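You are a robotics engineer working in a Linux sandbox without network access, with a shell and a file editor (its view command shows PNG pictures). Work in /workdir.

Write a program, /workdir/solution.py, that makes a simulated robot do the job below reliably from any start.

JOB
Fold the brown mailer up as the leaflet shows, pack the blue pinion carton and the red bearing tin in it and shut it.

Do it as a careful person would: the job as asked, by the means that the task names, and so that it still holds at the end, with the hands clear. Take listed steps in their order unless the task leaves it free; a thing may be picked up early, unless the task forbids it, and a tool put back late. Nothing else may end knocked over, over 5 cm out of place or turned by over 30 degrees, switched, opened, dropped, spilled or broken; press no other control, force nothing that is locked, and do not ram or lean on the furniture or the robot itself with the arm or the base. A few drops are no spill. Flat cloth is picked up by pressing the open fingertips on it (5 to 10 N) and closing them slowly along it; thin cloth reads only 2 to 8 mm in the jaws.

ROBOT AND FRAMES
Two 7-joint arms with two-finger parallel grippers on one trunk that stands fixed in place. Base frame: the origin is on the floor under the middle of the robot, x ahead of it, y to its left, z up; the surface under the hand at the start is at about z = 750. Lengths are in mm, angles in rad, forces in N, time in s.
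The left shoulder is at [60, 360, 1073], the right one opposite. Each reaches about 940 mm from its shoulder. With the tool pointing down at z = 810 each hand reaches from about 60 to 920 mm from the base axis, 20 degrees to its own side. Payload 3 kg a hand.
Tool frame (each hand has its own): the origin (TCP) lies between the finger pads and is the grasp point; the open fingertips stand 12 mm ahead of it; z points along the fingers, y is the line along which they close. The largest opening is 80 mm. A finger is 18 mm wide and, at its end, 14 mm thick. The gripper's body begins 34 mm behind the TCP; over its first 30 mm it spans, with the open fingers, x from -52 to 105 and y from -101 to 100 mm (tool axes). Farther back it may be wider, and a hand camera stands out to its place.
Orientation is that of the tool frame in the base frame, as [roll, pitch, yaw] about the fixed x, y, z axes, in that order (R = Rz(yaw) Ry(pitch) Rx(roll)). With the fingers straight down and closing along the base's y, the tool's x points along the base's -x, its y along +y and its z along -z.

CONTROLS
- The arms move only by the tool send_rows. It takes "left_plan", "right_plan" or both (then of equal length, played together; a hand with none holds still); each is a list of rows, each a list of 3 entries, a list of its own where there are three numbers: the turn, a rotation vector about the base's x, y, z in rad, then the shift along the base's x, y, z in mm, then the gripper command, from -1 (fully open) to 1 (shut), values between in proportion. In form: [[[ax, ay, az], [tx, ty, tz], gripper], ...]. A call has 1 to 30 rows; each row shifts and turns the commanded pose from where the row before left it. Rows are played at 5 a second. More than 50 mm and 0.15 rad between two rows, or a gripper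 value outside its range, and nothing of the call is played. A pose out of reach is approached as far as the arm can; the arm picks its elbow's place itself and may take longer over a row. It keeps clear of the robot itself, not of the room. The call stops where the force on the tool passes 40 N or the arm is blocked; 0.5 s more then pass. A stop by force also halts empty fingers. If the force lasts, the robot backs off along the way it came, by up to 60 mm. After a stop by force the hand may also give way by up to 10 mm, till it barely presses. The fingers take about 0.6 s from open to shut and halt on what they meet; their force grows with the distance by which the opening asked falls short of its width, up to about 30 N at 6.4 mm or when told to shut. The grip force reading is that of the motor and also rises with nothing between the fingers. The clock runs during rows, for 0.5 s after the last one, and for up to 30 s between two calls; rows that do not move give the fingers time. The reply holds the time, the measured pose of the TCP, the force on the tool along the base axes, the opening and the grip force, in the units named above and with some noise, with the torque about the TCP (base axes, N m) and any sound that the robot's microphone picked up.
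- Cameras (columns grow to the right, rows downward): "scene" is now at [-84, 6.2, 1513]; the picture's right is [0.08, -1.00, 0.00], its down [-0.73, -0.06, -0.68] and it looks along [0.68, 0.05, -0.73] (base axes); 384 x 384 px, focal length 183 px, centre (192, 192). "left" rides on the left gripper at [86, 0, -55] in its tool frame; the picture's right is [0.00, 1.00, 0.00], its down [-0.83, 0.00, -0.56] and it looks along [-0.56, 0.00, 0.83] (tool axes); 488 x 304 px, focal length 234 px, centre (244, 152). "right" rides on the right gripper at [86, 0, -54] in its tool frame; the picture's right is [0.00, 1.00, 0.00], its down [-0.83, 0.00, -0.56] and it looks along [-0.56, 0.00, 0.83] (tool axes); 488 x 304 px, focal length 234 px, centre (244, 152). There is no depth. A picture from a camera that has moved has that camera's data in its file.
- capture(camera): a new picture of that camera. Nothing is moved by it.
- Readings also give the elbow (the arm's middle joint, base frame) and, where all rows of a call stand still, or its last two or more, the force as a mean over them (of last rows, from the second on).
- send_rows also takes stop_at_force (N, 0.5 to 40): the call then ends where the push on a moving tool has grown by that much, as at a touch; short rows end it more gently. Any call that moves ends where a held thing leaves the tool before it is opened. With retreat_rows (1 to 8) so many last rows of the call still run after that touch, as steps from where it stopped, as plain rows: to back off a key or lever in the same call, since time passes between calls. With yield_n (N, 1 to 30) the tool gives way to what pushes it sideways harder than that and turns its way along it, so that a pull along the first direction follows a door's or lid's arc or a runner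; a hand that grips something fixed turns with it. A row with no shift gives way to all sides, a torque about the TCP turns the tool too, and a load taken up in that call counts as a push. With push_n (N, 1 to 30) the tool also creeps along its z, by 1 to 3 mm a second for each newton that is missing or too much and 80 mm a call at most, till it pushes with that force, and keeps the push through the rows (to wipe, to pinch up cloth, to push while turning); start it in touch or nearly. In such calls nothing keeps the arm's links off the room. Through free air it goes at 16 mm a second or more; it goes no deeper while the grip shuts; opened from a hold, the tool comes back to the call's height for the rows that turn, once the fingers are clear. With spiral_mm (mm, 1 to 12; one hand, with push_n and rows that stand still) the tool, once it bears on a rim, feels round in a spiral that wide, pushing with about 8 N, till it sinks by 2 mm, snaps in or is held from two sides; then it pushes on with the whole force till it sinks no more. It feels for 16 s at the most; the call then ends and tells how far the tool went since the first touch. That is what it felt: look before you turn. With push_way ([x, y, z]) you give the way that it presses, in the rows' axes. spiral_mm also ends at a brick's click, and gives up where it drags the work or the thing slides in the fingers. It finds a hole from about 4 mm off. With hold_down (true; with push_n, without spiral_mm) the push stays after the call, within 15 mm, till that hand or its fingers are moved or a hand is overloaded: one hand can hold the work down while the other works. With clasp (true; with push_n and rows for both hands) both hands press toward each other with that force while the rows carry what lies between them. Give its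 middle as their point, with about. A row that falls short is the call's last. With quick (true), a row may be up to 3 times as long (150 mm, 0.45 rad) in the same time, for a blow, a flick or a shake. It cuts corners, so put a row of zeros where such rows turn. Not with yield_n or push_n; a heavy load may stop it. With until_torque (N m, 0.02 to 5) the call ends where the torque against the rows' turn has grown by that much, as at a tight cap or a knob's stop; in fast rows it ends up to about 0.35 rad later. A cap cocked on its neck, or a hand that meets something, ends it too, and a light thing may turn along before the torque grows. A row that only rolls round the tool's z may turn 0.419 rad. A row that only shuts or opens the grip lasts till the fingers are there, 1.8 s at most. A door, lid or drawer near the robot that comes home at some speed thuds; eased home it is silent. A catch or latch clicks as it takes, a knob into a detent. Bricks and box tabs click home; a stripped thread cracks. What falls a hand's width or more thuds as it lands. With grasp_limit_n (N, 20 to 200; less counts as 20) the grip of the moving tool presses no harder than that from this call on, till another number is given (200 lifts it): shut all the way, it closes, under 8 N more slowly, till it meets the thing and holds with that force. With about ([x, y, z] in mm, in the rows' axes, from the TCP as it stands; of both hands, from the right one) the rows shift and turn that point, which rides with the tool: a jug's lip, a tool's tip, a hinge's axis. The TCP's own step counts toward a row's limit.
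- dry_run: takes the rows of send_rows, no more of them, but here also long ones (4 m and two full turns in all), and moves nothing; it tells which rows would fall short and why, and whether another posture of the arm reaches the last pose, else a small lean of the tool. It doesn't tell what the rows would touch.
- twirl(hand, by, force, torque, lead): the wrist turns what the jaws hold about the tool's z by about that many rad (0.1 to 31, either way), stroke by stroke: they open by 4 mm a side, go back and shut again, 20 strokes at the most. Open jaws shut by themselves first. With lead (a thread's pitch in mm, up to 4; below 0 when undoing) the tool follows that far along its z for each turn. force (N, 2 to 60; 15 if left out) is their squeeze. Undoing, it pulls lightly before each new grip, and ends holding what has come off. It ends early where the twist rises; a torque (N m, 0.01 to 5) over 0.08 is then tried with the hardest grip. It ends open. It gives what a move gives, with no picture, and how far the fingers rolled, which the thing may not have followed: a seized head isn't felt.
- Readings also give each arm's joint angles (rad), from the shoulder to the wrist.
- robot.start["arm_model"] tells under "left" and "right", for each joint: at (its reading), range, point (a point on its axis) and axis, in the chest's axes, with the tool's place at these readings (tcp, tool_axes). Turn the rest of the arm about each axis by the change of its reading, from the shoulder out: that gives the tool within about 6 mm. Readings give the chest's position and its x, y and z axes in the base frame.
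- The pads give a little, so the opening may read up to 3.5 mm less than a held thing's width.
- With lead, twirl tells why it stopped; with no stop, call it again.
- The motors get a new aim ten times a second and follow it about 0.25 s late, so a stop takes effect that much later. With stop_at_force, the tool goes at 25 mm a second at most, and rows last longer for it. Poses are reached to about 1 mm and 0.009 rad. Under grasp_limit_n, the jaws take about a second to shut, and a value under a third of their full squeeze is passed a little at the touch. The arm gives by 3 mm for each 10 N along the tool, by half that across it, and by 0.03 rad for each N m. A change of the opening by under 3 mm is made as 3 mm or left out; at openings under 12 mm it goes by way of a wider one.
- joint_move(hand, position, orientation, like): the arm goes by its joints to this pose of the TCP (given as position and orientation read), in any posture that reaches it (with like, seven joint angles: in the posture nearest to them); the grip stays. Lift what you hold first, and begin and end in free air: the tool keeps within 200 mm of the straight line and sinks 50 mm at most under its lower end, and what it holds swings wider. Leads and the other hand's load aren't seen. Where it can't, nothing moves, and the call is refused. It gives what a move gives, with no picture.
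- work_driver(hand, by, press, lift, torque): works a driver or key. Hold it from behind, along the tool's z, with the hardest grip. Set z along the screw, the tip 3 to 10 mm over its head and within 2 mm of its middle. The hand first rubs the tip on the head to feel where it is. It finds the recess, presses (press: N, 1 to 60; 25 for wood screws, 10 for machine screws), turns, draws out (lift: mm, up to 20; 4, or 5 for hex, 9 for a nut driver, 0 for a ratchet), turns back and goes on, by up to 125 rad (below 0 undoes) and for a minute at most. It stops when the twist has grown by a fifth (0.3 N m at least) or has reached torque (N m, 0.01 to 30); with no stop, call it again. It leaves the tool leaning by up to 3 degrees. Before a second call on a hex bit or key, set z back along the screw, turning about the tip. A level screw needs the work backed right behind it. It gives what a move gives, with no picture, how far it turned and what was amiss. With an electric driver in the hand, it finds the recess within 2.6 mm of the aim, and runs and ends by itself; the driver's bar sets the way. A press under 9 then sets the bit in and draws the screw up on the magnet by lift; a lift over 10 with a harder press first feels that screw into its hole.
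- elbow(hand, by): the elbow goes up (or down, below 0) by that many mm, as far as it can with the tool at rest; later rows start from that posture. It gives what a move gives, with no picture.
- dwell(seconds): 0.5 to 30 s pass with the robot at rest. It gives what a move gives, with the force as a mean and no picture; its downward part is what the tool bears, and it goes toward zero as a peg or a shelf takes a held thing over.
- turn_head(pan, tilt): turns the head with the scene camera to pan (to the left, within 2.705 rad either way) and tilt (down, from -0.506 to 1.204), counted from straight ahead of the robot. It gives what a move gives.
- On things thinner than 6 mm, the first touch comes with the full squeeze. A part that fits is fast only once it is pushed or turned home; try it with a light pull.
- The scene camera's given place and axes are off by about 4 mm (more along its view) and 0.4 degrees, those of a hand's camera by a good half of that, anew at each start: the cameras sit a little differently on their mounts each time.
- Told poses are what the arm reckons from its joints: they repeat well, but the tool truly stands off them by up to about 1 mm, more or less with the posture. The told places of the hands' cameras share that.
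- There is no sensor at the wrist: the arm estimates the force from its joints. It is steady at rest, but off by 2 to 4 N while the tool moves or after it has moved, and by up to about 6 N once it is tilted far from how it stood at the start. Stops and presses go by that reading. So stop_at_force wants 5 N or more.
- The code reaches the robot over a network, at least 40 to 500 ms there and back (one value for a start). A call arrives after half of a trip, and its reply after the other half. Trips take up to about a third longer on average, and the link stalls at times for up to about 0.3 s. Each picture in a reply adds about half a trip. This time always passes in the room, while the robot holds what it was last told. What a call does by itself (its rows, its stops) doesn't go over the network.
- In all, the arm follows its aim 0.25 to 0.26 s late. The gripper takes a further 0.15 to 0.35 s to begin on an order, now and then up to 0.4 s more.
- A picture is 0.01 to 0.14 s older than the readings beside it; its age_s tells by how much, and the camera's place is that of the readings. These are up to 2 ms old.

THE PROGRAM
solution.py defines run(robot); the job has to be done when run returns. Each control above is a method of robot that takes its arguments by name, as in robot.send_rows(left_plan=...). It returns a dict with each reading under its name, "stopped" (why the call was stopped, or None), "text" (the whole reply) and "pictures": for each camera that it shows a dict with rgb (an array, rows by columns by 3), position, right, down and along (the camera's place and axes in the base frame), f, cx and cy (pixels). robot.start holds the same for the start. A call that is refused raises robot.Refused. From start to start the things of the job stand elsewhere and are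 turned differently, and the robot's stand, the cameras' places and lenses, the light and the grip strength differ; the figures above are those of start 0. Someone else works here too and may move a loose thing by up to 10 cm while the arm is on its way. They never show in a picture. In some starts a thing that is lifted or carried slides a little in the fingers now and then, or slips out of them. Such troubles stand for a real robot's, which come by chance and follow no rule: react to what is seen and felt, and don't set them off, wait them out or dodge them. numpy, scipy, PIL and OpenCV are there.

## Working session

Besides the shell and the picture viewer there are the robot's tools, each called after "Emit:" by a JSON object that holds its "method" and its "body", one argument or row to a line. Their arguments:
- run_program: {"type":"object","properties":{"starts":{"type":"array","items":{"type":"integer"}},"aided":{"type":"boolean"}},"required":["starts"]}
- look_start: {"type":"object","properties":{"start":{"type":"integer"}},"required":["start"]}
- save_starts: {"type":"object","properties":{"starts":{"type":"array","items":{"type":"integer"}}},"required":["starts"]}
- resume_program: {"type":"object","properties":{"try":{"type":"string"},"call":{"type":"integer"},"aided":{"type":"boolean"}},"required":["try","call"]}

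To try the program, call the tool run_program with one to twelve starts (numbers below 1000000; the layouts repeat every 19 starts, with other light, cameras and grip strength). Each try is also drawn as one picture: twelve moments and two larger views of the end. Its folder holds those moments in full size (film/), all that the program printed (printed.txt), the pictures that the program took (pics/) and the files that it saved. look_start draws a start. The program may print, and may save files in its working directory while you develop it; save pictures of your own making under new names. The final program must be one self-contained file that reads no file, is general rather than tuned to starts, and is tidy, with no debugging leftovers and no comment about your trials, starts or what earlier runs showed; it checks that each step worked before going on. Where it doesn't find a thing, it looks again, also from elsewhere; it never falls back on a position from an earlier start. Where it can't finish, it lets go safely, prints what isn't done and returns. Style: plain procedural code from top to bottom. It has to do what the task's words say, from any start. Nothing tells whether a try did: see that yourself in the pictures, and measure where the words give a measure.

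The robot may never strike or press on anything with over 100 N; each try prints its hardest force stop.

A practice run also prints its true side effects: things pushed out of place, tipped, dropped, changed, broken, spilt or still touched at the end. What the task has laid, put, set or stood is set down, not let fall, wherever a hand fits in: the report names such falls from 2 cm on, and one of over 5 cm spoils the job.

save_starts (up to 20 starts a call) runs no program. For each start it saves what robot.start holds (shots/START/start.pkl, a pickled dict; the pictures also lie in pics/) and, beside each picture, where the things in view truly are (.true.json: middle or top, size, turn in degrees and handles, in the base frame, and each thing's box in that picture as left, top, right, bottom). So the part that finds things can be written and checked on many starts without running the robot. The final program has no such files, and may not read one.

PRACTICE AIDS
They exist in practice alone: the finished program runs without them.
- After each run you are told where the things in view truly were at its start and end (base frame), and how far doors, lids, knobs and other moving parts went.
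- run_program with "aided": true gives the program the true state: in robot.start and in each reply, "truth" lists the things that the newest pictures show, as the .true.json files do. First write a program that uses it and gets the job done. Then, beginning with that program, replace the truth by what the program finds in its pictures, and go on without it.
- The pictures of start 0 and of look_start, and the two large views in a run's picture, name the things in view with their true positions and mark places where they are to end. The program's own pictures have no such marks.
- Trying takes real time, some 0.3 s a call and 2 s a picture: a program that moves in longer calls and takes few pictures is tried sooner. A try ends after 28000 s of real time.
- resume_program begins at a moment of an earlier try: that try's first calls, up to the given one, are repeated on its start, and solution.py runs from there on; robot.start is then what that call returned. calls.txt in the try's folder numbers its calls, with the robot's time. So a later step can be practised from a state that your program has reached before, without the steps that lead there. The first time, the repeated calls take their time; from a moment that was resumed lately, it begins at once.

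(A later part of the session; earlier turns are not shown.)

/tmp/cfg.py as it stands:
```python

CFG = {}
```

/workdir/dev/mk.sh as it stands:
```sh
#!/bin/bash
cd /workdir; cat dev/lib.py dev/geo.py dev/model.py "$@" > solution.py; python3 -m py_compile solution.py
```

```bash
cd /workdir; ls; wc -l src/*; cat src/mk.sh; cat src/cfg.sh
```

```text
__pycache__
dev
m.png
m2.png
m3.png
pics
rect.py
runs
shots
solution.py
src
start0
t1.py
t2.py
  167 src/a_head.py
  268 src/b_move.py
  273 src/c_see.py
   11 src/cfg.sh
  881 src/d_steps.py
  115 src/hook.py
    3 src/mk.sh
   79 src/mock.py
    1 src/mockall.sh
 1798 total
#!/bin/bash
# mk.sh [extra files]: the program, with optional practice hooks after it
cd /workdir; cat src/a_head.py src/b_move.py src/c_see.py src/d_steps.py "$@" > solution.py; python3 -m py_compile solution.py
#!/bin/bash
# cfg.sh 'python dict' [run start step]: build with hooks; with run/start/step, from that step's saved state
cd /workdir; python3 - "$@" <<'PY'
import sys,glob,re
c=eval(sys.argv[1])
if len(sys.argv)>2:
    f=glob.glob('runs/%03d_start%s/state%s_*.pkl'%(int(sys.argv[2]),sys.argv[3],sys.argv[4]))[0]
    c.update(first=int(sys.argv[4]),call=int(re.search(r'_(\d+)\.pkl',f)[1]),state=open(f,'rb').read()); print('resume',f.split('/')[1],'call',c['call'])
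open('/tmp/cfg.py','w').write('\nCFG = %r\n'%c)
PY
src/mk.sh /tmp/cfg.py src/hook.py
```

```bash
cd /workdir; cat src/a_head.py src/b_move.py
```

```text
"""Fold the brown mailer, pack the pinion carton and the bearing tin in it, and shut it.

Lengths are in mm and angles in degrees. Moves are planned in the mailer's frame: its origin is on
the table under the middle of the floor panel, u points to the lid, v to the left and z up.
A side is 1 (left) or -1 (right) and names both a half of the mailer and the hand that works there.
"""
import re
from types import SimpleNamespace

import cv2
import numpy as np
from scipy.spatial.transform import Rotation

TABLE = 750.0
ELBOW_OUT = 415.0
HAND = {1: "left", -1: "right"}
U, V, Z = np.eye(3)

# What the program knows: readings, commanded poses, camera corrections and the state of the things.
now = SimpleNamespace(robot=None, reading={}, aim={}, trim={}, holding={}, mount={}, grey={},
                      mailer={}, spread={}, items={})


class Stuck(Exception):
    """A step could not be finished."""


# ---------------------------------------------------------------- small geometry

def vec(*parts):
    return np.array(parts, float)


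def unit(v):
    return v / np.linalg.norm(v, axis=-1, keepdims=True)


def cos(angle):
    return np.cos(np.radians(angle))


def sin(angle):
    return np.sin(np.radians(angle))


def turn(axis, angle):
    return cv2.Rodrigues(np.radians(angle) * np.asarray(axis, float))[0]


def way(angle, level=U):
    """The direction that rises by angle from a level one."""
    return cos(angle) * level + sin(angle) * Z


def between(a, b, count):
    """Equal steps from a (left out) to b."""
    return np.linspace(a, b, count + 1)[1:]


def axes(z, x):
    """Tool axes with the fingers along z and the camera's side as near to x as can be."""
    z = unit(z)
    x = unit(x - z * (x @ z))
    return np.stack([x, np.cross(z, x), z], axis=1)


def leaning(towards, angle, camera):
    """Fingers down, with the hand leaning by angle towards a level direction."""
    return axes(-way(90 - angle, towards), camera)


UPRIGHT = axes(-Z, -U)


def frame(state):
    return turn(Z, state["yaw"]), vec(state["x"], state["y"], TABLE + state.get("z", 0))


def to_base(p, R=np.eye(3)):
    M, origin = frame(now.mailer)
    return M @ p + origin, M @ R


def to_mailer(p, R=np.eye(3)):
    M, origin = frame(now.mailer)
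    return M.T @ (p - origin), M.T @ R


# ---------------------------------------------------------------- shapes of the things

def slab(outline, height=3.0, parent=None, hinge=(0, 0), out=U, skip=()):
    """A convex flat part with its bounding planes and points along its rims.

    It turns on its parent about the line through hinge, square to out. Rim points within a
    circle of skip (u, v, radius) are left out: notches and tabs there are not modelled.
    """
    corners = cv2.convexHull(np.float32(outline))[:, 0].astype(float)
    corners = np.c_[corners, np.zeros(len(corners))]
    planes, rims = [(*-Z, 0), (*Z, height)], []
    for a, b in zip(corners, np.roll(corners, -1, axis=0)):
        along = unit(b - a)
        normal = np.cross(along, Z)
        planes.append((*normal, normal @ a))
        count = max(1, round(np.linalg.norm(b - a) / 4))
        for p in between(a, b, count) - (b - a) / count / 2:
            if all(np.hypot(p[0] - u, p[1] - v) > radius for u, v, radius in skip):
                rims += [(p, along, normal, -Z), (p + height * Z, along, normal, Z)]
    return SimpleNamespace(corners=np.vstack([corners, corners + height * Z]), planes=np.array(planes),
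                           rims=np.array(rims), parent=parent, hinge=vec(*hinge, 1.5), axis=np.cross(out, Z))


def both_halves(half):
    return half + [(u, -v) for u, v in half]


def mailer_shape():
    """The panels of the flat blank; each panel's angle is its fold against its parent."""
    shape = {
        "floor": slab(both_halves([(-51.5, 83.2), (51.5, 83.2)])),
        "front": slab(both_halves([(-51.5, 80.3), (-112.4, 80.3)]), 3, "floor", (-51.5, 0), -U, [(-112, 0, 15)]),
        "back": slab(both_halves([(51.5, 80.3), (112.5, 80.3)]), 3, "floor", (51.5, 0), U),
        "lid": slab(both_halves([(112.5, 73), (212.1, 73)]), 3, "back", (112.5, 0), U),
        "tuck": slab(both_halves([(212.1, 68)] + [(245.6 + 22 * sin(a), 46 + 22 * cos(a))
                                                  for a in range(0, 91, 18)]), 3, "lid", (212.1, 0), U)}
    ear = [(55, 80), (55, 127.7), (94.8, 127.7), (110, 102), (110, 80)]
    parts = [("front ear", "front", [(-u, v) for u, v in ear]),
             ("back ear", "back", ear),
             ("outer wall", "floor", [(-53.3, 83.2), (53.3, 83.2), (-53.3, 144.2), (53.3, 144.2)]),
             ("wall top", "{} outer wall", [(-49.5, 144.2), (49.5, 144.2), (-49.5, 151.1), (49.5, 151.1)]),
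             ("inner wall", "{} wall top", [(-49.5, 151.1), (49.5, 151.1), (-46, 211), (46, 211)]),
             ("wing", "lid", [(114.3, 72), (117.6, 84), (125.8, 98.5), (139.4, 112.3), (157.5, 124.3), (187.8, 124.3),
                              (207, 72)])]
    for side, hand in HAND.items():
        for name, parent, outline in parts:
            outline = [(u, side * v) for u, v in outline]
            shape[f"{hand} {name}"] = slab(outline, 3, parent.format(hand), outline[0], side * V,
                                           [(0, side * 211, 12)])
    return shape


MAILER = mailer_shape()
CARTON = {"carton": slab(both_halves([(-37.5, 24), (37.5, 24)]), 18)}
TIN = {"tin": slab([(25 * cos(a), 25 * sin(a)) for a in range(0, 360, 15)], 7)}


def placed(shape, state):
    """Axes and origin in the base frame of each part of a thing."""
    poses = {}
    for name, part in shape.items():
        if part.parent is None:
            poses[name] = frame(state)
        else:
            R, t = poses[part.parent]
            fold = turn(part.axis, state[name])
            poses[name] = R @ fold, R @ (part.hinge - fold @ part.hinge) + t
    return list(poses.values())


def block(xs, ys, zs):
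    return np.array([(x, y, z) for x in xs for y in ys for z in zs], float)


def hand_blocks(gap):
    """Corners of convex blocks that enclose a hand, in tool axes."""
    finger = np.vstack([block((-10, 10), (-1, 16), (13,)), block((-12, 12), (-1, 28), (-24, -36))]) + gap / 2 * V
    return [finger, finger * (1, -1, 1), block((-24, 24), (-104, 104), (-33, -100)),
            block((20, 112), (-17, 17), (-42, -95)), block((-50, 62), (-62, 62), (-100, -270))]


# ---------------------------------------------------------------- moving
# A pose is (TCP, tool axes, opening of the fingers).

def call(name, **arguments):
    reply = getattr(now.robot, name)(**arguments)
    now.reading.update(reply)
    return reply


def measured(side):
    angles = now.reading[HAND[side] + "_orientation"]
    return vec(*now.reading[HAND[side] + "_position"]), Rotation.from_euler("xyz", angles).as_matrix()


def aimed(side):
    p, R, gap = now.aim[side]
    return (*to_mailer(p + now.trim[side], R), gap)


def force(side):
    return frame(now.mailer)[0].T @ now.reading[HAND[side] + "_force"]


def opening(side):
    return now.reading[HAND[side] + "_finger_gap"]


def put(part, point, R, gap):
    """The pose that has a part of the hand (in tool axes) at a point."""
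    return point - R @ vec(*part), R, gap


def shifted(pose, shift):
    return pose[0] + shift, pose[1], pose[2]


def opened(pose, gap):
    return pose[0], pose[1], gap


def backed(pose, distance):
    return shifted(pose, -distance * pose[1][:, 2])


def rows_between(start, end, step, twist):
    spin = Rotation.from_matrix(end[1] @ start[1].T).as_rotvec(degrees=True)
    count = int(max(np.linalg.norm(end[0] - start[0]) / step, np.linalg.norm(spin) / twist)) + 1
    return [(start[0] + share * (end[0] - start[0]), turn(spin, share) @ start[1], end[2])
            for share in between(0, 1, count)]


def take_up(side):
    """After a stop both hands aim at where they are; let the other one press again if it was holding."""
    for each in HAND:
        now.aim[each] = (*measured(each), now.aim[each][2])
    if -side in now.holding:
        rows = rows_between(now.aim[-side], now.holding[-side], 2, 8)[:30]
        now.aim[-side] = (*measured(-side), rows[-1][2]) if send(-side, rows)["stopped"] else rows[-1]


def send(side, rows):
    plan = [[Rotation.from_matrix(R @ R0.T).as_rotvec().tolist(), (p - p0).tolist(), float(1 - gap / 40)]
            for (p0, R0, _), (p, R, gap) in zip([now.aim[side]] + rows, rows)]
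    reply = call("send_rows", **{HAND[side] + "_plan": plan})
    now.aim[side] = rows[-1]
    return reply


def spare_elbow(rows):
    """Keep the left elbow off the wall beside the table: draw it in, and give the rows that it can safely follow."""
    if now.reading["left_elbow"][1] > ELBOW_OUT - 15:
        call("elbow", hand="left", by=25)
    start = joints = joints_now(1)
    for count, (p, R, _) in enumerate(rows):
        joints = solve_arm(1, joints, p, R)
        if joints is None or arm(1, joints)[2][3, 1] > ELBOW_OUT or np.abs(joints - start)[:3].max() > 0.6:
            return rows[:max(1, count)]
    return rows


def play(side, path, retries):
    """Send a path in the base frame, and go on with it after a stop, so many times. Gives the replies' text."""
    text, stops = "", 0
    while path:
        rows = spare_elbow(path[:30]) if side > 0 else path[:30]
        reply = send(side, rows)
        text += reply["text"]
        if reply["stopped"]:
            take_up(side)
            stops += 1
            if stops > retries:
                break
            row = re.search(r"row (\d+)", reply["stopped"])
            path = path[max(0, int(row[1]) - 2) if row else 0:]
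            path = rows_between(now.aim[side], path[0], 8, 8) + path[1:]
            continue
        if "out of reach" in reply["text"]:
            now.aim[side] = (*measured(side), now.aim[side][2])
            if np.linalg.norm(measured(side)[0] - rows[-1][0]) > 15:
                break
        path = path[len(rows):]
    if path and retries > 1 and np.linalg.norm(measured(side)[0] - path[-1][0]) > 15:
        raise Stuck(f"the {HAND[side]} hand cannot get to where it has to work")
    return text


def move(side, poses, step=40, twist=8, rest=0, retries=3):
    """Go through poses in straight lines, at most step mm and twist degrees a row, then rest some rows."""
    path = [now.aim[side]]
    for p, R, gap in poses:
        p, R = to_base(p, R)
        path += rows_between(path[-1], (p - now.trim[side], R, gap), step, twist)
    return play(side, path[1:] + path[-1:] * rest, retries)


def grip(side, *gaps):
    """Open or shut the fingers by stages where the hand is."""
    move(side, [opened(aimed(side), gap) for gap in gaps], rest=4)


def lift(side, height):
    move(side, [shifted(aimed(side), height * Z)])


def trim(side):
    """Note how far the free hand rests from its aim; later moves make up for that."""
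    now.trim[side] = measured(side)[0] - now.aim[side][0]


def arm(side, joints):
    """The arm at these joint angles: TCP, tool axes, and a point and the direction of each joint's axis."""
    model = now.robot.start["arm_model"][HAND[side]]
    R, t, points, directions = np.eye(3), vec(*now.robot.start["chest position"]), [], []
    for point, axis, angle in zip(np.array(model["point"]), unit(np.array(model["axis"])), joints - model["at"]):
        points.append(R @ point + t)
        directions.append(R @ axis)
        spin = turn(axis, np.degrees(angle))
        R, t = R @ spin, t + R @ (point - spin @ point)
    return R @ model["tcp"] + t, R @ np.array(model["tool_axes"]).T, np.array(points), np.array(directions)


def joints_now(side):
    return vec(*now.reading[HAND[side] + "_joint angles"])


def joint_range(side):
    return np.array(now.robot.start["arm_model"][HAND[side]]["range"]).T


def solve_arm(side, joints, p, R):
    """Joint angles near these that reach a pose, or None."""
    for _ in range(20):
        tcp, tool, points, directions = arm(side, joints)
        miss = np.r_[(p - tcp) / 300, cv2.Rodrigues(R @ tool.T)[0][:, 0]]
        if np.abs(miss).max() < 3e-3:
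            return joints
        J = np.vstack([np.cross(directions, tcp - points).T / 300, directions.T])
        step = J.T @ np.linalg.solve(J @ J.T + 1e-4 * np.eye(6), miss)
        joints = np.clip(joints + step / max(1, np.abs(step).max() / 0.4), *joint_range(side))
    return None


def arm_balls(side, joints):
    """Balls (x, y, z, radius) that enclose the forearm, the wrist and the back of the hand."""
    tcp, tool, points, directions = arm(side, joints)
    wrist, back = points[4], directions[4] * np.sign((points[3] - points[4]) @ directions[4])
    return np.array([(*(wrist + 43 * directions[5] + k * back), 85) for k in (0, 60, 120)]
                    + [(*(wrist + 260 * back), 60), (*points[3], 65), (*wrist, 80)]
                    + [(*(tcp - k * tool[:, 2]), 45) for k in (135, 175, 215)])


def strain(side, joints, other):
    """How bad a posture is: near its limits, near the other arm or over its side, or with the elbow far out."""
    low, high = joint_range(side)
    own = arm_balls(side, joints)
    room = (np.linalg.norm(own[:, None, :3] - other[:, :3], axis=2) - own[:, 3:] - other[:, 3]).min()
    elbow, wrist, width = side * own[4, 1], side * own[5, 1], (side * own[:, 1] + own[:, 3]).max()
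    return (60 * (np.maximum(0, 0.35 - np.minimum(joints - low, high - joints)) ** 2).sum()
            + max(0, 90 - room) ** 2 / 300 + max(0, width - (ELBOW_OUT + 35 if side > 0 else 585)) ** 2 / 80
            - wrist / 40 - elbow / 300)


def postures(side, path):
    """Joint angles for the start of a path in the base frame, the best first, given how the arm will follow it."""
    other, before = arm_balls(-side, joints_now(-side)), joints_now(side)
    midway = (measured(side)[0] + path[0][0]) / 2
    seeds = [vec(0.7 - twist, 0.6, twist, 2.4, *wrist, roll) for twist in (-0.5, 0, 0.5, 1, 1.5)
             for wrist in ((0, 0.7), (1.6, 0.4), (-1.6, 0.4), (-0.5, -0.3)) for roll in (-2.6, -0.8, 1)]
    choices = {}
    for seed in [before] + seeds:
        first = joints = solve_arm(side, seed, *path[0][:2])
        if first is None or any(np.abs(first - known).max() < 0.25 for known in choices):
            continue
        detour = np.linalg.norm(arm(side, (first + before) / 2)[0] - midway)
        worst = max(strain(side, first, other), strain(side, (first + before) / 2, other))
        effort = 0.5 * np.abs(first - before).max() + (detour / 60) ** 4
        for p, R, _ in path[1:]:
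            last, joints = joints, solve_arm(side, joints, p, R)
            if joints is None:
                worst += 100
                break
            worst, effort = max(worst, strain(side, joints, other)), effort + 0.5 * ((joints - last) ** 2).sum()
        choices[tuple(first.tolist())] = worst + effort
    return np.array(sorted(choices, key=choices.get))


def room_for_hand(poses, gap):
    """The least room between the mailer and a hand in these poses of the base frame."""
    card = []
    for part, (R, t) in zip(MAILER.values(), placed(MAILER, now.mailer)):
        rim = part.rims[::2, 0]
        card.append(np.vstack([rim, (rim + rim.mean(axis=0)) / 2]) @ R.T + t)
    low, high = (np.array([end(corners, axis=0) for corners in hand_blocks(gap)])[:, None] for end in (np.min, np.max))
    points = np.vstack([(np.vstack(card) - p) @ R for p, R in poses])
    return np.linalg.norm(points - np.clip(points, low, high), axis=2).min()


def swing(side, goal, p, R):
    """Take the arm by its joints to a posture, passing over the mailer if need be. False if the robot can't."""
    here, turned = measured(side)
    like, rises = goal, (0, 0)
    for level in TABLE + vec(0, 150, 190, 230, 270):
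        tried = max(0, level - here[2]), max(0, level - p[2])
        ends = solve_arm(side, joints_now(side), here + tried[0] * Z, turned), solve_arm(side, goal, p + tried[1] * Z, R)
        if ends[0] is not None and ends[1] is not None:
            like, rises = ends[1], tried
            if room_for_hand([arm(side, joints)[:2] for joints in between(*ends, 10)[:-1]], opening(side)) > 22:
                break
    if rises[0]:
        lift(side, rises[0])
    gate = p + rises[1] * Z
    try:
        reply = call("joint_move", hand=HAND[side], position=gate.tolist(), like=like.tolist(),
                     orientation=Rotation.from_matrix(R).as_euler("xyz").tolist())
    except now.robot.Refused:
        return False
    now.trim[side] = np.zeros(3)
    now.aim[side] = gate, R, now.aim[side][2]
    if reply["stopped"]:
        take_up(side)
    return not reply["stopped"]


def travel(side, pose, *ahead):
    """Go through free air to a pose, in a posture that suits the poses ahead."""
    p, R = to_base(*pose[:2])
    path = [(p, R, 0)]
    for later in ahead:
        path += rows_between(path[-1], (*to_base(*later[:2]), 0), 60, 15)
    for _ in range(2):
        if any(swing(side, goal, p, R) for goal in postures(side, path)[:4]):
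            break
        move(side, [shifted(aimed(side), vec(30, 30 * side, 60))])
    else:
        raise Stuck(f"the {HAND[side]} arm finds no way to where it has to work")
    if now.aim[side][2] != pose[2] or now.aim[side][0][2] > p[2]:
        move(side, [opened(aimed(side), pose[2]), pose])


def park(side):
    """Take a hand up and aside, its camera on the work."""
    travel(side, (*to_mailer(vec(470, 290 * side, TABLE + 270), leaning(side * V, 0, side * V)), 80))


def wait(seconds):
    call("dwell", seconds=seconds)
```

```bash
cd /workdir; sed -n 1,420p src/d_steps.py
```

```text
# ---------------------------------------------------------------- finding the things

ITEMS = {1: ("blue pinion carton", CARTON, "blue", 0, 48), -1: ("red bearing tin", TIN, "red", 10, 50)}


def over_side(side, u=20, v=160, z=200):
    """A pose from which a hand's camera has the mailer in view from that hand's side."""
    return vec(u, side * v, z), leaning(side * V, 0, side * V), 80


def find_item(side, pics, around, distance):
    """The state of the item that this hand is to pack, or None."""
    _, shape, colour, height, _ = ITEMS[side]
    state = search(shape, colour, {"z": height, **around, "yaw": 0}, pics, distance, 90 if shape is CARTON else 0)
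    seen = any(stands_out(shape, colour, state, pic) > 0.35 and agreement(shape, colour, state, [pic])[0] > 0.6
               for pic in pics)
    return state if seen else None


def survey():
    """Find the blank, learn from it how the hands' cameras sit, and find the two items."""
    pics = [develop(camera, shot) for camera, shot in now.robot.start["pictures"].items()]
    flat = {**dict.fromkeys(MAILER, 0), "x": 480, "y": 0, "yaw": 0}
    now.mailer = search(MAILER, "brown", flat, pics, 240, 90)
    seen_first = agreement(MAILER, "brown", now.mailer, pics)[0] > 0.6
    for attempt in range(4):
        if attempt or not seen_first:
            for side in HAND:
                park(side)
            now.mailer = search(MAILER, "brown", flat, pictures("scene", *HAND.values()), 240, 90)
        park(-1)
        pics = []
        for side in HAND:
            for pose in ((vec(-60, 40 * side, 270), UPRIGHT, 80), over_side(side, 80, 140, 240),
                         over_side(side, 10, 120, 150)):
                travel(side, pose)
                wait(0.5)
                pics += pictures(HAND[side])
            park(side)
        now.mailer = refine(MAILER, "brown", now.mailer, pics, {"x": 10, "y": 10, "yaw": 5}, calibrate=True)
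        if min(agreement(MAILER, "brown", now.mailer, [pic])[0] for pic in pics) > 0.8:
            break
    else:
        raise Stuck("the flat mailer was not found")


# ---------------------------------------------------------------- holding the mailer

def below_tcp(R, gap):
    """How far the lowest corner of the fingertips is below the TCP."""
    return -(block((-8.8, 8.8), (-gap / 2 - 14, gap / 2 + 14), (12,)) @ R[2]).min()


def approach(side, pose, *ahead):
    """Travel to a pose by the mailer; again if the other hand's camera shows that it has been moved meanwhile."""
    for _ in range(4):
        travel(side, pose, *ahead)
        if look(-side) < 8:
            return
    raise Stuck("the mailer does not stay where it is")


def hold_floor(side, u, v, R, gap, slant):
    """Press the floor panel to the table with both fingertips. False if the mailer isn't there any more."""
    touch = vec(u, v, 3 + below_tcp(R, gap)), R, gap
    travel(side, shifted(touch, 110 * Z), touch)
    move(side, [shifted(touch, 25 * Z)])
    if look(-side) > 5:
        lift(side, 100)
        return False
    move(side, [shifted(touch, 3 * Z)], rest=2)
    trim(side)
    move(side, [shifted(touch, -1.5 * Z)], step=0.7)
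    move(side, [shifted(touch, slant * U - 8 * Z)], step=2)
    now.holding[side] = now.aim[side]
    return True


def front_upright():
    """The front wall's angle when it is held: square once a side wall ties it, else a little open."""
    return 89.5 if now.mailer["left outer wall"] > 80 else 87


def on_front(side):
    wall = front_upright()
    return vec(-51.5 - 52.5 * cos(wall), 55 * side, 54), turn(V, wall - 90) @ leaning(side * V, 35, side * V), 60


def take_front(side, *ahead):
    """Take the front wall between the fingers, from above and from this hand's side, and stand it up."""
    pose = on_front(side)
    away = 33 * cos(min(now.mailer["front"], 90))
    approach(side, shifted(pose, vec(-away, 15 * side, 90)), pose, *ahead)
    move(side, [shifted(pose, -away * U)], step=25)
    move(side, [opened(shifted(pose, -share * away * U), gap)
                for share, gap in zip((1, 0.75, 0.5, 0.25, 0), (45, 30, 20, 10, 0))], rest=4)
    expect({"front": front_upright()}, 2)


def hold_front(side):
    if side in now.holding:
        return
    take_front(side)
    move(side, [shifted(aimed(side), -4 * Z)], step=2)
    now.holding[side] = now.aim[side]


def let_front(side):
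    rise = 4 if now.holding.pop(side, None) else 0
    move(side, [shifted(aimed(side), rise * Z)])
    grip(side, 40)
    move(side, [shifted(aimed(side), vec(0, 30 * side, 90))])
    if now.mailer["left outer wall"] < 80:
        expect({"front": 75}, 4)


def release(side, height=100):
    """Lift a hand that presses."""
    now.holding.pop(side, None)
    move(side, [shifted(aimed(side), 12 * Z)], step=4)
    lift(side, height)


def slide(side, goal):
    """Pull the mailer by its front wall to a place on the table, square to the robot."""
    def course(hold):
        start, path = vec(now.mailer["x"], now.mailer["y"], now.mailer["yaw"]), []
        for x, y, yaw in between(start, vec(*goal, 0), 6):
            M, origin = frame({"x": x, "y": y, "yaw": yaw})
            path.append((*to_mailer(M @ hold[0] + origin, M @ hold[1]), 0))
        return path

    park(-side)
    look(-side)
    take_front(side, *course(on_front(side))[1::2])
    for _ in range(3):
        look(-side)
        if np.abs(vec(now.mailer["x"], now.mailer["y"], now.mailer["yaw"]) - (*goal, 0)).max() < 3:
            break
        move(side, course(aimed(side)), step=8, twist=2, rest=2)
        now.mailer.update(x=goal[0], y=goal[1], yaw=0)
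    let_front(side)


def room_by_items(place):
    """The least room between the items and the blank at a place, with what the fingers need at its side walls."""
    spots = [vec(item["x"], item["y"]) if item else vec(700, 240 * side) for side, item in now.items.items()]
    return min(np.linalg.norm(np.maximum(np.abs(spot - place - (middle, 0)) - half, 0)) - radius
               for spot, radius in zip(spots, (45, 27))
               for middle, half in ((-30, (85, 215)), (-30, (35, 245)), (160, (110, 128))))


def work_place():
    """Where the blank is within easy reach of both hands and clear of the items."""
    ys = [item["y"] if item else 240 * side for side, item in now.items.items()]
    ideal = vec(np.clip(now.mailer["x"], 468, 500), (sum(ys) - 67) / 2)
    places = block(ideal[0] + np.arange(-10, 21, 5), np.arange(-90, 51, 5), (0,))[:, :2]
    return min(places, key=lambda place: np.linalg.norm((place - ideal) * (1, 0.7)) - 3 * min(room_by_items(place), 10))


def bring_near():
    pics = pictures("scene", *HAND.values())
    now.items = {side: find_item(side, pics, {"x": 600, "y": 210 * side}, 200) for side in HAND}
    slide(-1, work_place())


def item_in_the_way(side):
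    """Whether this side's item has come to lie where the fingers have to reach the edge of the side wall."""
    x, y, _ = to_base(vec(-28, 240 * side, 0))[0]
    found = find_item(side, pictures(HAND[side]), {"x": x, "y": y}, 64)
    now.items[side] = found or now.items[side]
    return bool(found) and room_by_items(vec(now.mailer["x"], now.mailer["y"])) < room_by_items(work_place()) - 10


# ---------------------------------------------------------------- folding the walls

def nail(hinge, out, s, z, lean=0):
    """Fingers nearly shut, with their tips' inner corner at s out from a hinge and at height z."""
    return put((-8.8, 0, 12), hinge + s * out + z * Z, leaning(out, lean, out), 12)


def on_face(radius, angle):
    """Distance from its hinge and height of a point on the underside of a raised panel."""
    return radius * cos(angle) + 1.5 * sin(angle), 1.5 + radius * sin(angle) - 1.5 * cos(angle)


def settle(side, pose):
    """Bring the free hand to a pose more exactly than the arm does by itself."""
    move(side, [pose], step=2)
    for _ in range(3):
        miss = to_mailer(measured(side)[0])[0] - pose[0]
        if abs(miss[2]) < 0.35 and np.linalg.norm(miss) < 1.2:
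            break
        trim(side)
        move(side, [pose], step=3, rest=1)
    trim(side)


def pry(side, panel, length, finger, lean=0, top=55):
    """Raise a flat panel by pressing a fingertip against its cut edge and swinging that up.

    finger(s, z, lean) is the pose with the fingertip at s out from the hinge and at height z.
    """
    pose = finger(0, 0, 0)
    out = finger(1, 0, 0)[0] - pose[0]
    level = below_tcp(*pose[1:]) - pose[0][2]
    move(side, [finger(length + 5, level + 30, 0), finger(length + 5, level + 14, 0)])
    lower = 0
    for _ in range(6):
        move(side, [finger(length + 5, level + 4, 0)], step=5, rest=1)
        if now.mailer[panel] > 16:
            return
        trim(side)
        idle = force(side) @ out
        move(side, [finger(length + 5, level - 2.5, 0)], step=1.2, retries=0)
        felt = to_mailer(measured(side)[0])[0][2] - finger(length + 5, level, 0)[0][2]
        table = level + np.clip(felt, -1.5, 1.2) - lower
        settle(side, finger(length + 5, table + 1.1, 0))
        bite = length - 2.5
        move(side, [finger(length + 0.5, table + 1.1, 0), finger(bite, table + 0.5, 0)], step=2.5, retries=1)
        for _ in range(2):
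            push = force(side) @ out - idle
            if push < 4.5:
                bite -= min(3, (6 - push) / 2)
                move(side, [finger(bite, table + 0.5, 0)], step=2.5, retries=0)
        if force(side) @ out - idle < 3:
            lower += 0.5
        move(side, [finger(bite, table - 2.5, 0)], step=1, retries=0)
        move(side, [finger((bite - a / 16) * cos(a), table + (bite - a / 16) * sin(a), lean * a / top)
                    for a in (0, 2, 6, 11, 17, 24, 31, 39, 47, top)], step=10, retries=1)
        move(side, [finger(length * 0.71, length * 0.71 + 2, lean), finger(length * 0.87 + 4, length / 2 + 4, lean / 2),
                    finger(length + 6, length / 2, 0)], step=12, rest=1)
        raised = glance(side, panel)
        move(side, [finger(length + 5, level + 9, 0)], step=15)
        if raised > 16:
            return
    raise Stuck(f"the {panel} would not come up off the table")


def fold_front():
    """Raise the front wall and bend it over so that it stays up. The hand that is nearer does it."""
    side = -1 if now.mailer["yaw"] > 0 else 1
    hinge = vec(-51.5, 30 * side, 0)
    push = [nail(hinge, -U, *on_face(48, a), 20) for a in np.linspace(35, 133, 8)]
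    above = opened(nail(hinge, -U, 70, 110), 80)
    for _ in range(4):
        travel(side, shifted(above, 50 * side * V))
        look(side)
        if hold_floor(-side, 33, -15 * side, leaning(U, 20, U), 80, -2):
            break
    else:
        raise Stuck("the mailer does not stay where it is")
    travel(side, above, nail(hinge, -U, 65, 0), *push[::3], push[-1], push[3], above)
    look(side)
    pry(side, "front", 60.5, lambda s, z, lean: nail(hinge, -U, s, z, lean), lean=15)
    move(side, [nail(hinge, -U, 56, 8, 5), nail(hinge, -U, 50, 16, 12)] + push, step=12)
    wait(4)
    move(side, push[:2:-1] + [nail(hinge, -U, 35, 55, 20), nail(hinge, -U, 45, 130, 5)], step=20)
    park(side)
    release(-side)
    park(-side)
    expect({"front": 74})
    look(1, -1, unsure={"front": (0, 110)})
    if now.mailer["front"] < 55:
        raise Stuck("the front wall does not stay up")


def on_flat_tuck(back, lid, tuck, gap=0):
    """The tuck between the fingers from its free edge; the angles are the panels' directions."""
    point = vec(51.5, 40, 1.5) + 61 * way(back) + 99.6 * way(lid) + 27 * way(tuck)
    return point, axes(-way(tuck), V), gap


def on_wing(back, lid, gap=0):
    """The flat left wing between the fingers; the angles are the panels' directions."""
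    point = vec(51.5, 103, 1.5) + 61 * way(back) + 58 * way(lid)
    return point, axes(-cos(35) * way(lid) - sin(35) * V, V), gap


def lift_lid():
    """Fold the tuck up, and lift lid and back wall off the table by it."""
    R = leaning(U, 3, V)

    def pad(s, z, lean=0, v=-10):
        return put((0, 40, 12), vec(212.1 + s, v, z), R, 80)

    keys = [(0, 0, 82), (3, 15, 85), (40, 56, 85), (70, 85, 75)]
    travel(1, pad(50, 110), pad(60, 0), *[on_flat_tuck(*q) for q in keys], backed(on_wing(40, 48), 110))
    look(1)
    pry(1, "tuck", 55.4, pad)
    move(1, [pad(s, z, v=20) for s, z in [(60, 8), (52, 8), (46, 16)]
             + [on_face(44, a) for a in np.linspace(38, 102, 6)]], step=12)
    wait(1.5)
    move(1, [pad(36, 34, v=20), on_flat_tuck(0, 0, 82, 80)], step=12)
    grip(1, 64, 48, 36, 24, 16, 12, 8, 4, 0)
    move(1, [on_flat_tuck(*q) for a, b in zip(keys, keys[1:]) for q in between(a, b, 5)], step=20)
    wait(3)
    move(1, [on_flat_tuck(*q) for q in between(keys[-1], (42, 48, 72), 6)], step=20)
    grip(1, 40)
    move(1, [opened(backed(aimed(1), 50), 80), backed(on_wing(40, 48, 80), 110)])
    expect({"back": 36, "lid": 1, "tuck": 21})
    look(1, unsure={"back": (0, 70)})
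    if now.mailer["back"] < 22:
        raise Stuck("the lid did not come up with its tuck")


def fold_back():
    """Bend the back wall over by a wing of the lid, so that it stays up."""
    for _ in range(4):
        travel(1, (vec(200, 40, 190), leaning(U, 2.4, V), 80))
        look(1)
        if hold_floor(-1, -30, -35, leaning(-U, 7, -U), 64, 1):
            break
    else:
        raise Stuck("the mailer does not stay where it is")
    if now.mailer["back"] < 22:
        lift_lid()
    start = now.mailer["back"] + 3, lid_angles()[0] + 6
    travel(1, backed(on_wing(*start, 80), 110), on_wing(*start), on_wing(135, 48), backed(on_wing(78, 38), 60))
    move(1, [backed(on_wing(*start, 80), 55), on_wing(*start, 80)], step=15)
    grip(1, 60, 40, 25, 15, 8, 0)
    move(1, [on_wing(*q) for q in between(start, (135, 48), 14)], step=10)
    wait(4)
    move(1, [on_wing(*q) for q in between((135, 48), (78, 38), 7)], step=12)
    grip(1, 60)
    move(1, [backed(aimed(1), 60)])
    release(-1)
    park(-1)
    travel(1, over_side(1))
    expect({"back": 70, "lid": -41, "tuck": 21})
    look(1, unsure={"back": (30, 100), "lid": (-70, 10)})
    if now.mailer["back"] < 52:
        raise Stuck("the back wall does not stay up")


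def fold_ear(side, end):
    """Push the front (end -1) or back (end 1) ear round with shut fingers, well past square."""
    wall = "back" if end > 0 else "front"
    R = leaning(side * V, 0 if end > 0 else 15, -U)
    rest = max(now.mailer[wall], 50) if end > 0 else 87

    def push(angle, radius, z=34, yields=0):
        hinge = 51.5 + (z - 1.5) * cos(rest + yields) / sin(rest + yields)
        inward = radius * sin(angle) - 1.5 * cos(angle) + (9 if angle > 90 else -9)
        return put((0, 0, 12), vec(end * (hinge - inward), side * (94 + radius * cos(angle) + 1.5 * sin(angle)), z), R, 0)

    arc = [(10, 34), (30, 35), (50, 37), (70, 40), (90, 42), (110, 31), (125, 36), (140, 40), (153, 41.5)]
    if end > 0:
        arc = [(*a, z, yields) for a, z, yields in zip(arc, (34, 36, 39, 41, 41, 39, 35, 31, 27),
                                                       (0, 3, 4, 4, 3, 2, 1, 0, -2))]
    path = [push(*a) for a in arc]
    u = end * (66.5 + 58 * cos(rest) / sin(rest))
    travel(side, (vec(u, 165 * side, 150), R, 0), *path[::4])
    move(side, [(vec(u, 165 * side, 48), R, 0), (vec(u, 130 * side, 48), R, 0)], step=25)
    move(side, path, step=12)
    wait(3)
    move(side, path[-2:3:-1] + [shifted(path[4], 14 * side * V), shifted(path[4], vec(0, 20 * side, 75))], step=16)
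    expect({f"{HAND[side]} {wall} ear": 89})


def fold_ears(side):
    """Turn both ears of a side in, while the other hand holds the front wall."""
    ears = [f"{HAND[side]} {wall} ear" for wall in ("front", "back")]
    travel(side, over_side(side))
    hold_front(-side)
    look(side)
    for end, ear in zip((-1, 1), ears):
        if now.mailer[ear] < 65:
            fold_ear(side, end)
    expect({"back": 61, "lid": -47}, 6)
    travel(side, over_side(side))
    look(side, unsure=dict.fromkeys(ears, (0, 120)))
    if min(now.mailer[ear] for ear in ears) < 65:
        raise Stuck(f"the {HAND[side]} ears do not stay in")


def fold_right_ears():
    fold_ears(-1)
    let_front(1)


def across(side, v, z):
    return vec(0, side * v, z)


def side_chain(side, outer, top, inner, radius):
    """A point in the inner wall at a radius from its hinge; the angles are the panels' directions."""
    return across(side, 83.2, 1.5) + sum(length * way(angle, side * V)
                                         for length, angle in ((61, outer), (6.9, top), (radius, inner)))


def crease_inner(side):
    """Raise the inner wall and bend it back flat on the outer one, so that it stays up.

    The fingers stay upright: a push with no lift in it leaves the outer wall on the table.
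    """
    wall, out = HAND[side] + " inner wall", side * V
    hinge = vec(-28, 147.6 * side, 0)

    def push(angle):
        overlap = np.interp(angle, (20, 90), (11, 15))
        radius, below = (60, overlap) if angle <= 90 else (45, 0)
        point = side_chain(side, 0, max(0, angle - 133), angle, radius) + 1.5 * way(angle - 90, out)
        return nail(-28 * U, out, abs(point[1]), point[2] - below, np.interp(angle, (90, 133, 179), (0, 12, 3)))

    back = [push(160), push(135), push(110), push(85), nail(hinge, out, 36, 60), nail(hinge, out, 40, 140)]
    ahead = nail(hinge, out, 68, 0), push(50), push(133), push(179), *back
    travel(side, over_side(side, -28, 215, 110), *ahead)
    look(side)
    if item_in_the_way(side):
        let_front(-side)
        slide(-side, work_place())
        hold_front(-side)
        travel(side, over_side(side, -28, 215, 110), *ahead)
        look(side)
    pry(side, wall, 63.5, lambda s, z, lean: nail(hinge, out, s, z, lean), lean=10, top=62)
    start = now.mailer[wall] - 2
    path = [push(angle) for angle in (*np.linspace(start, 90, 7), 104, 118, 133)]
```

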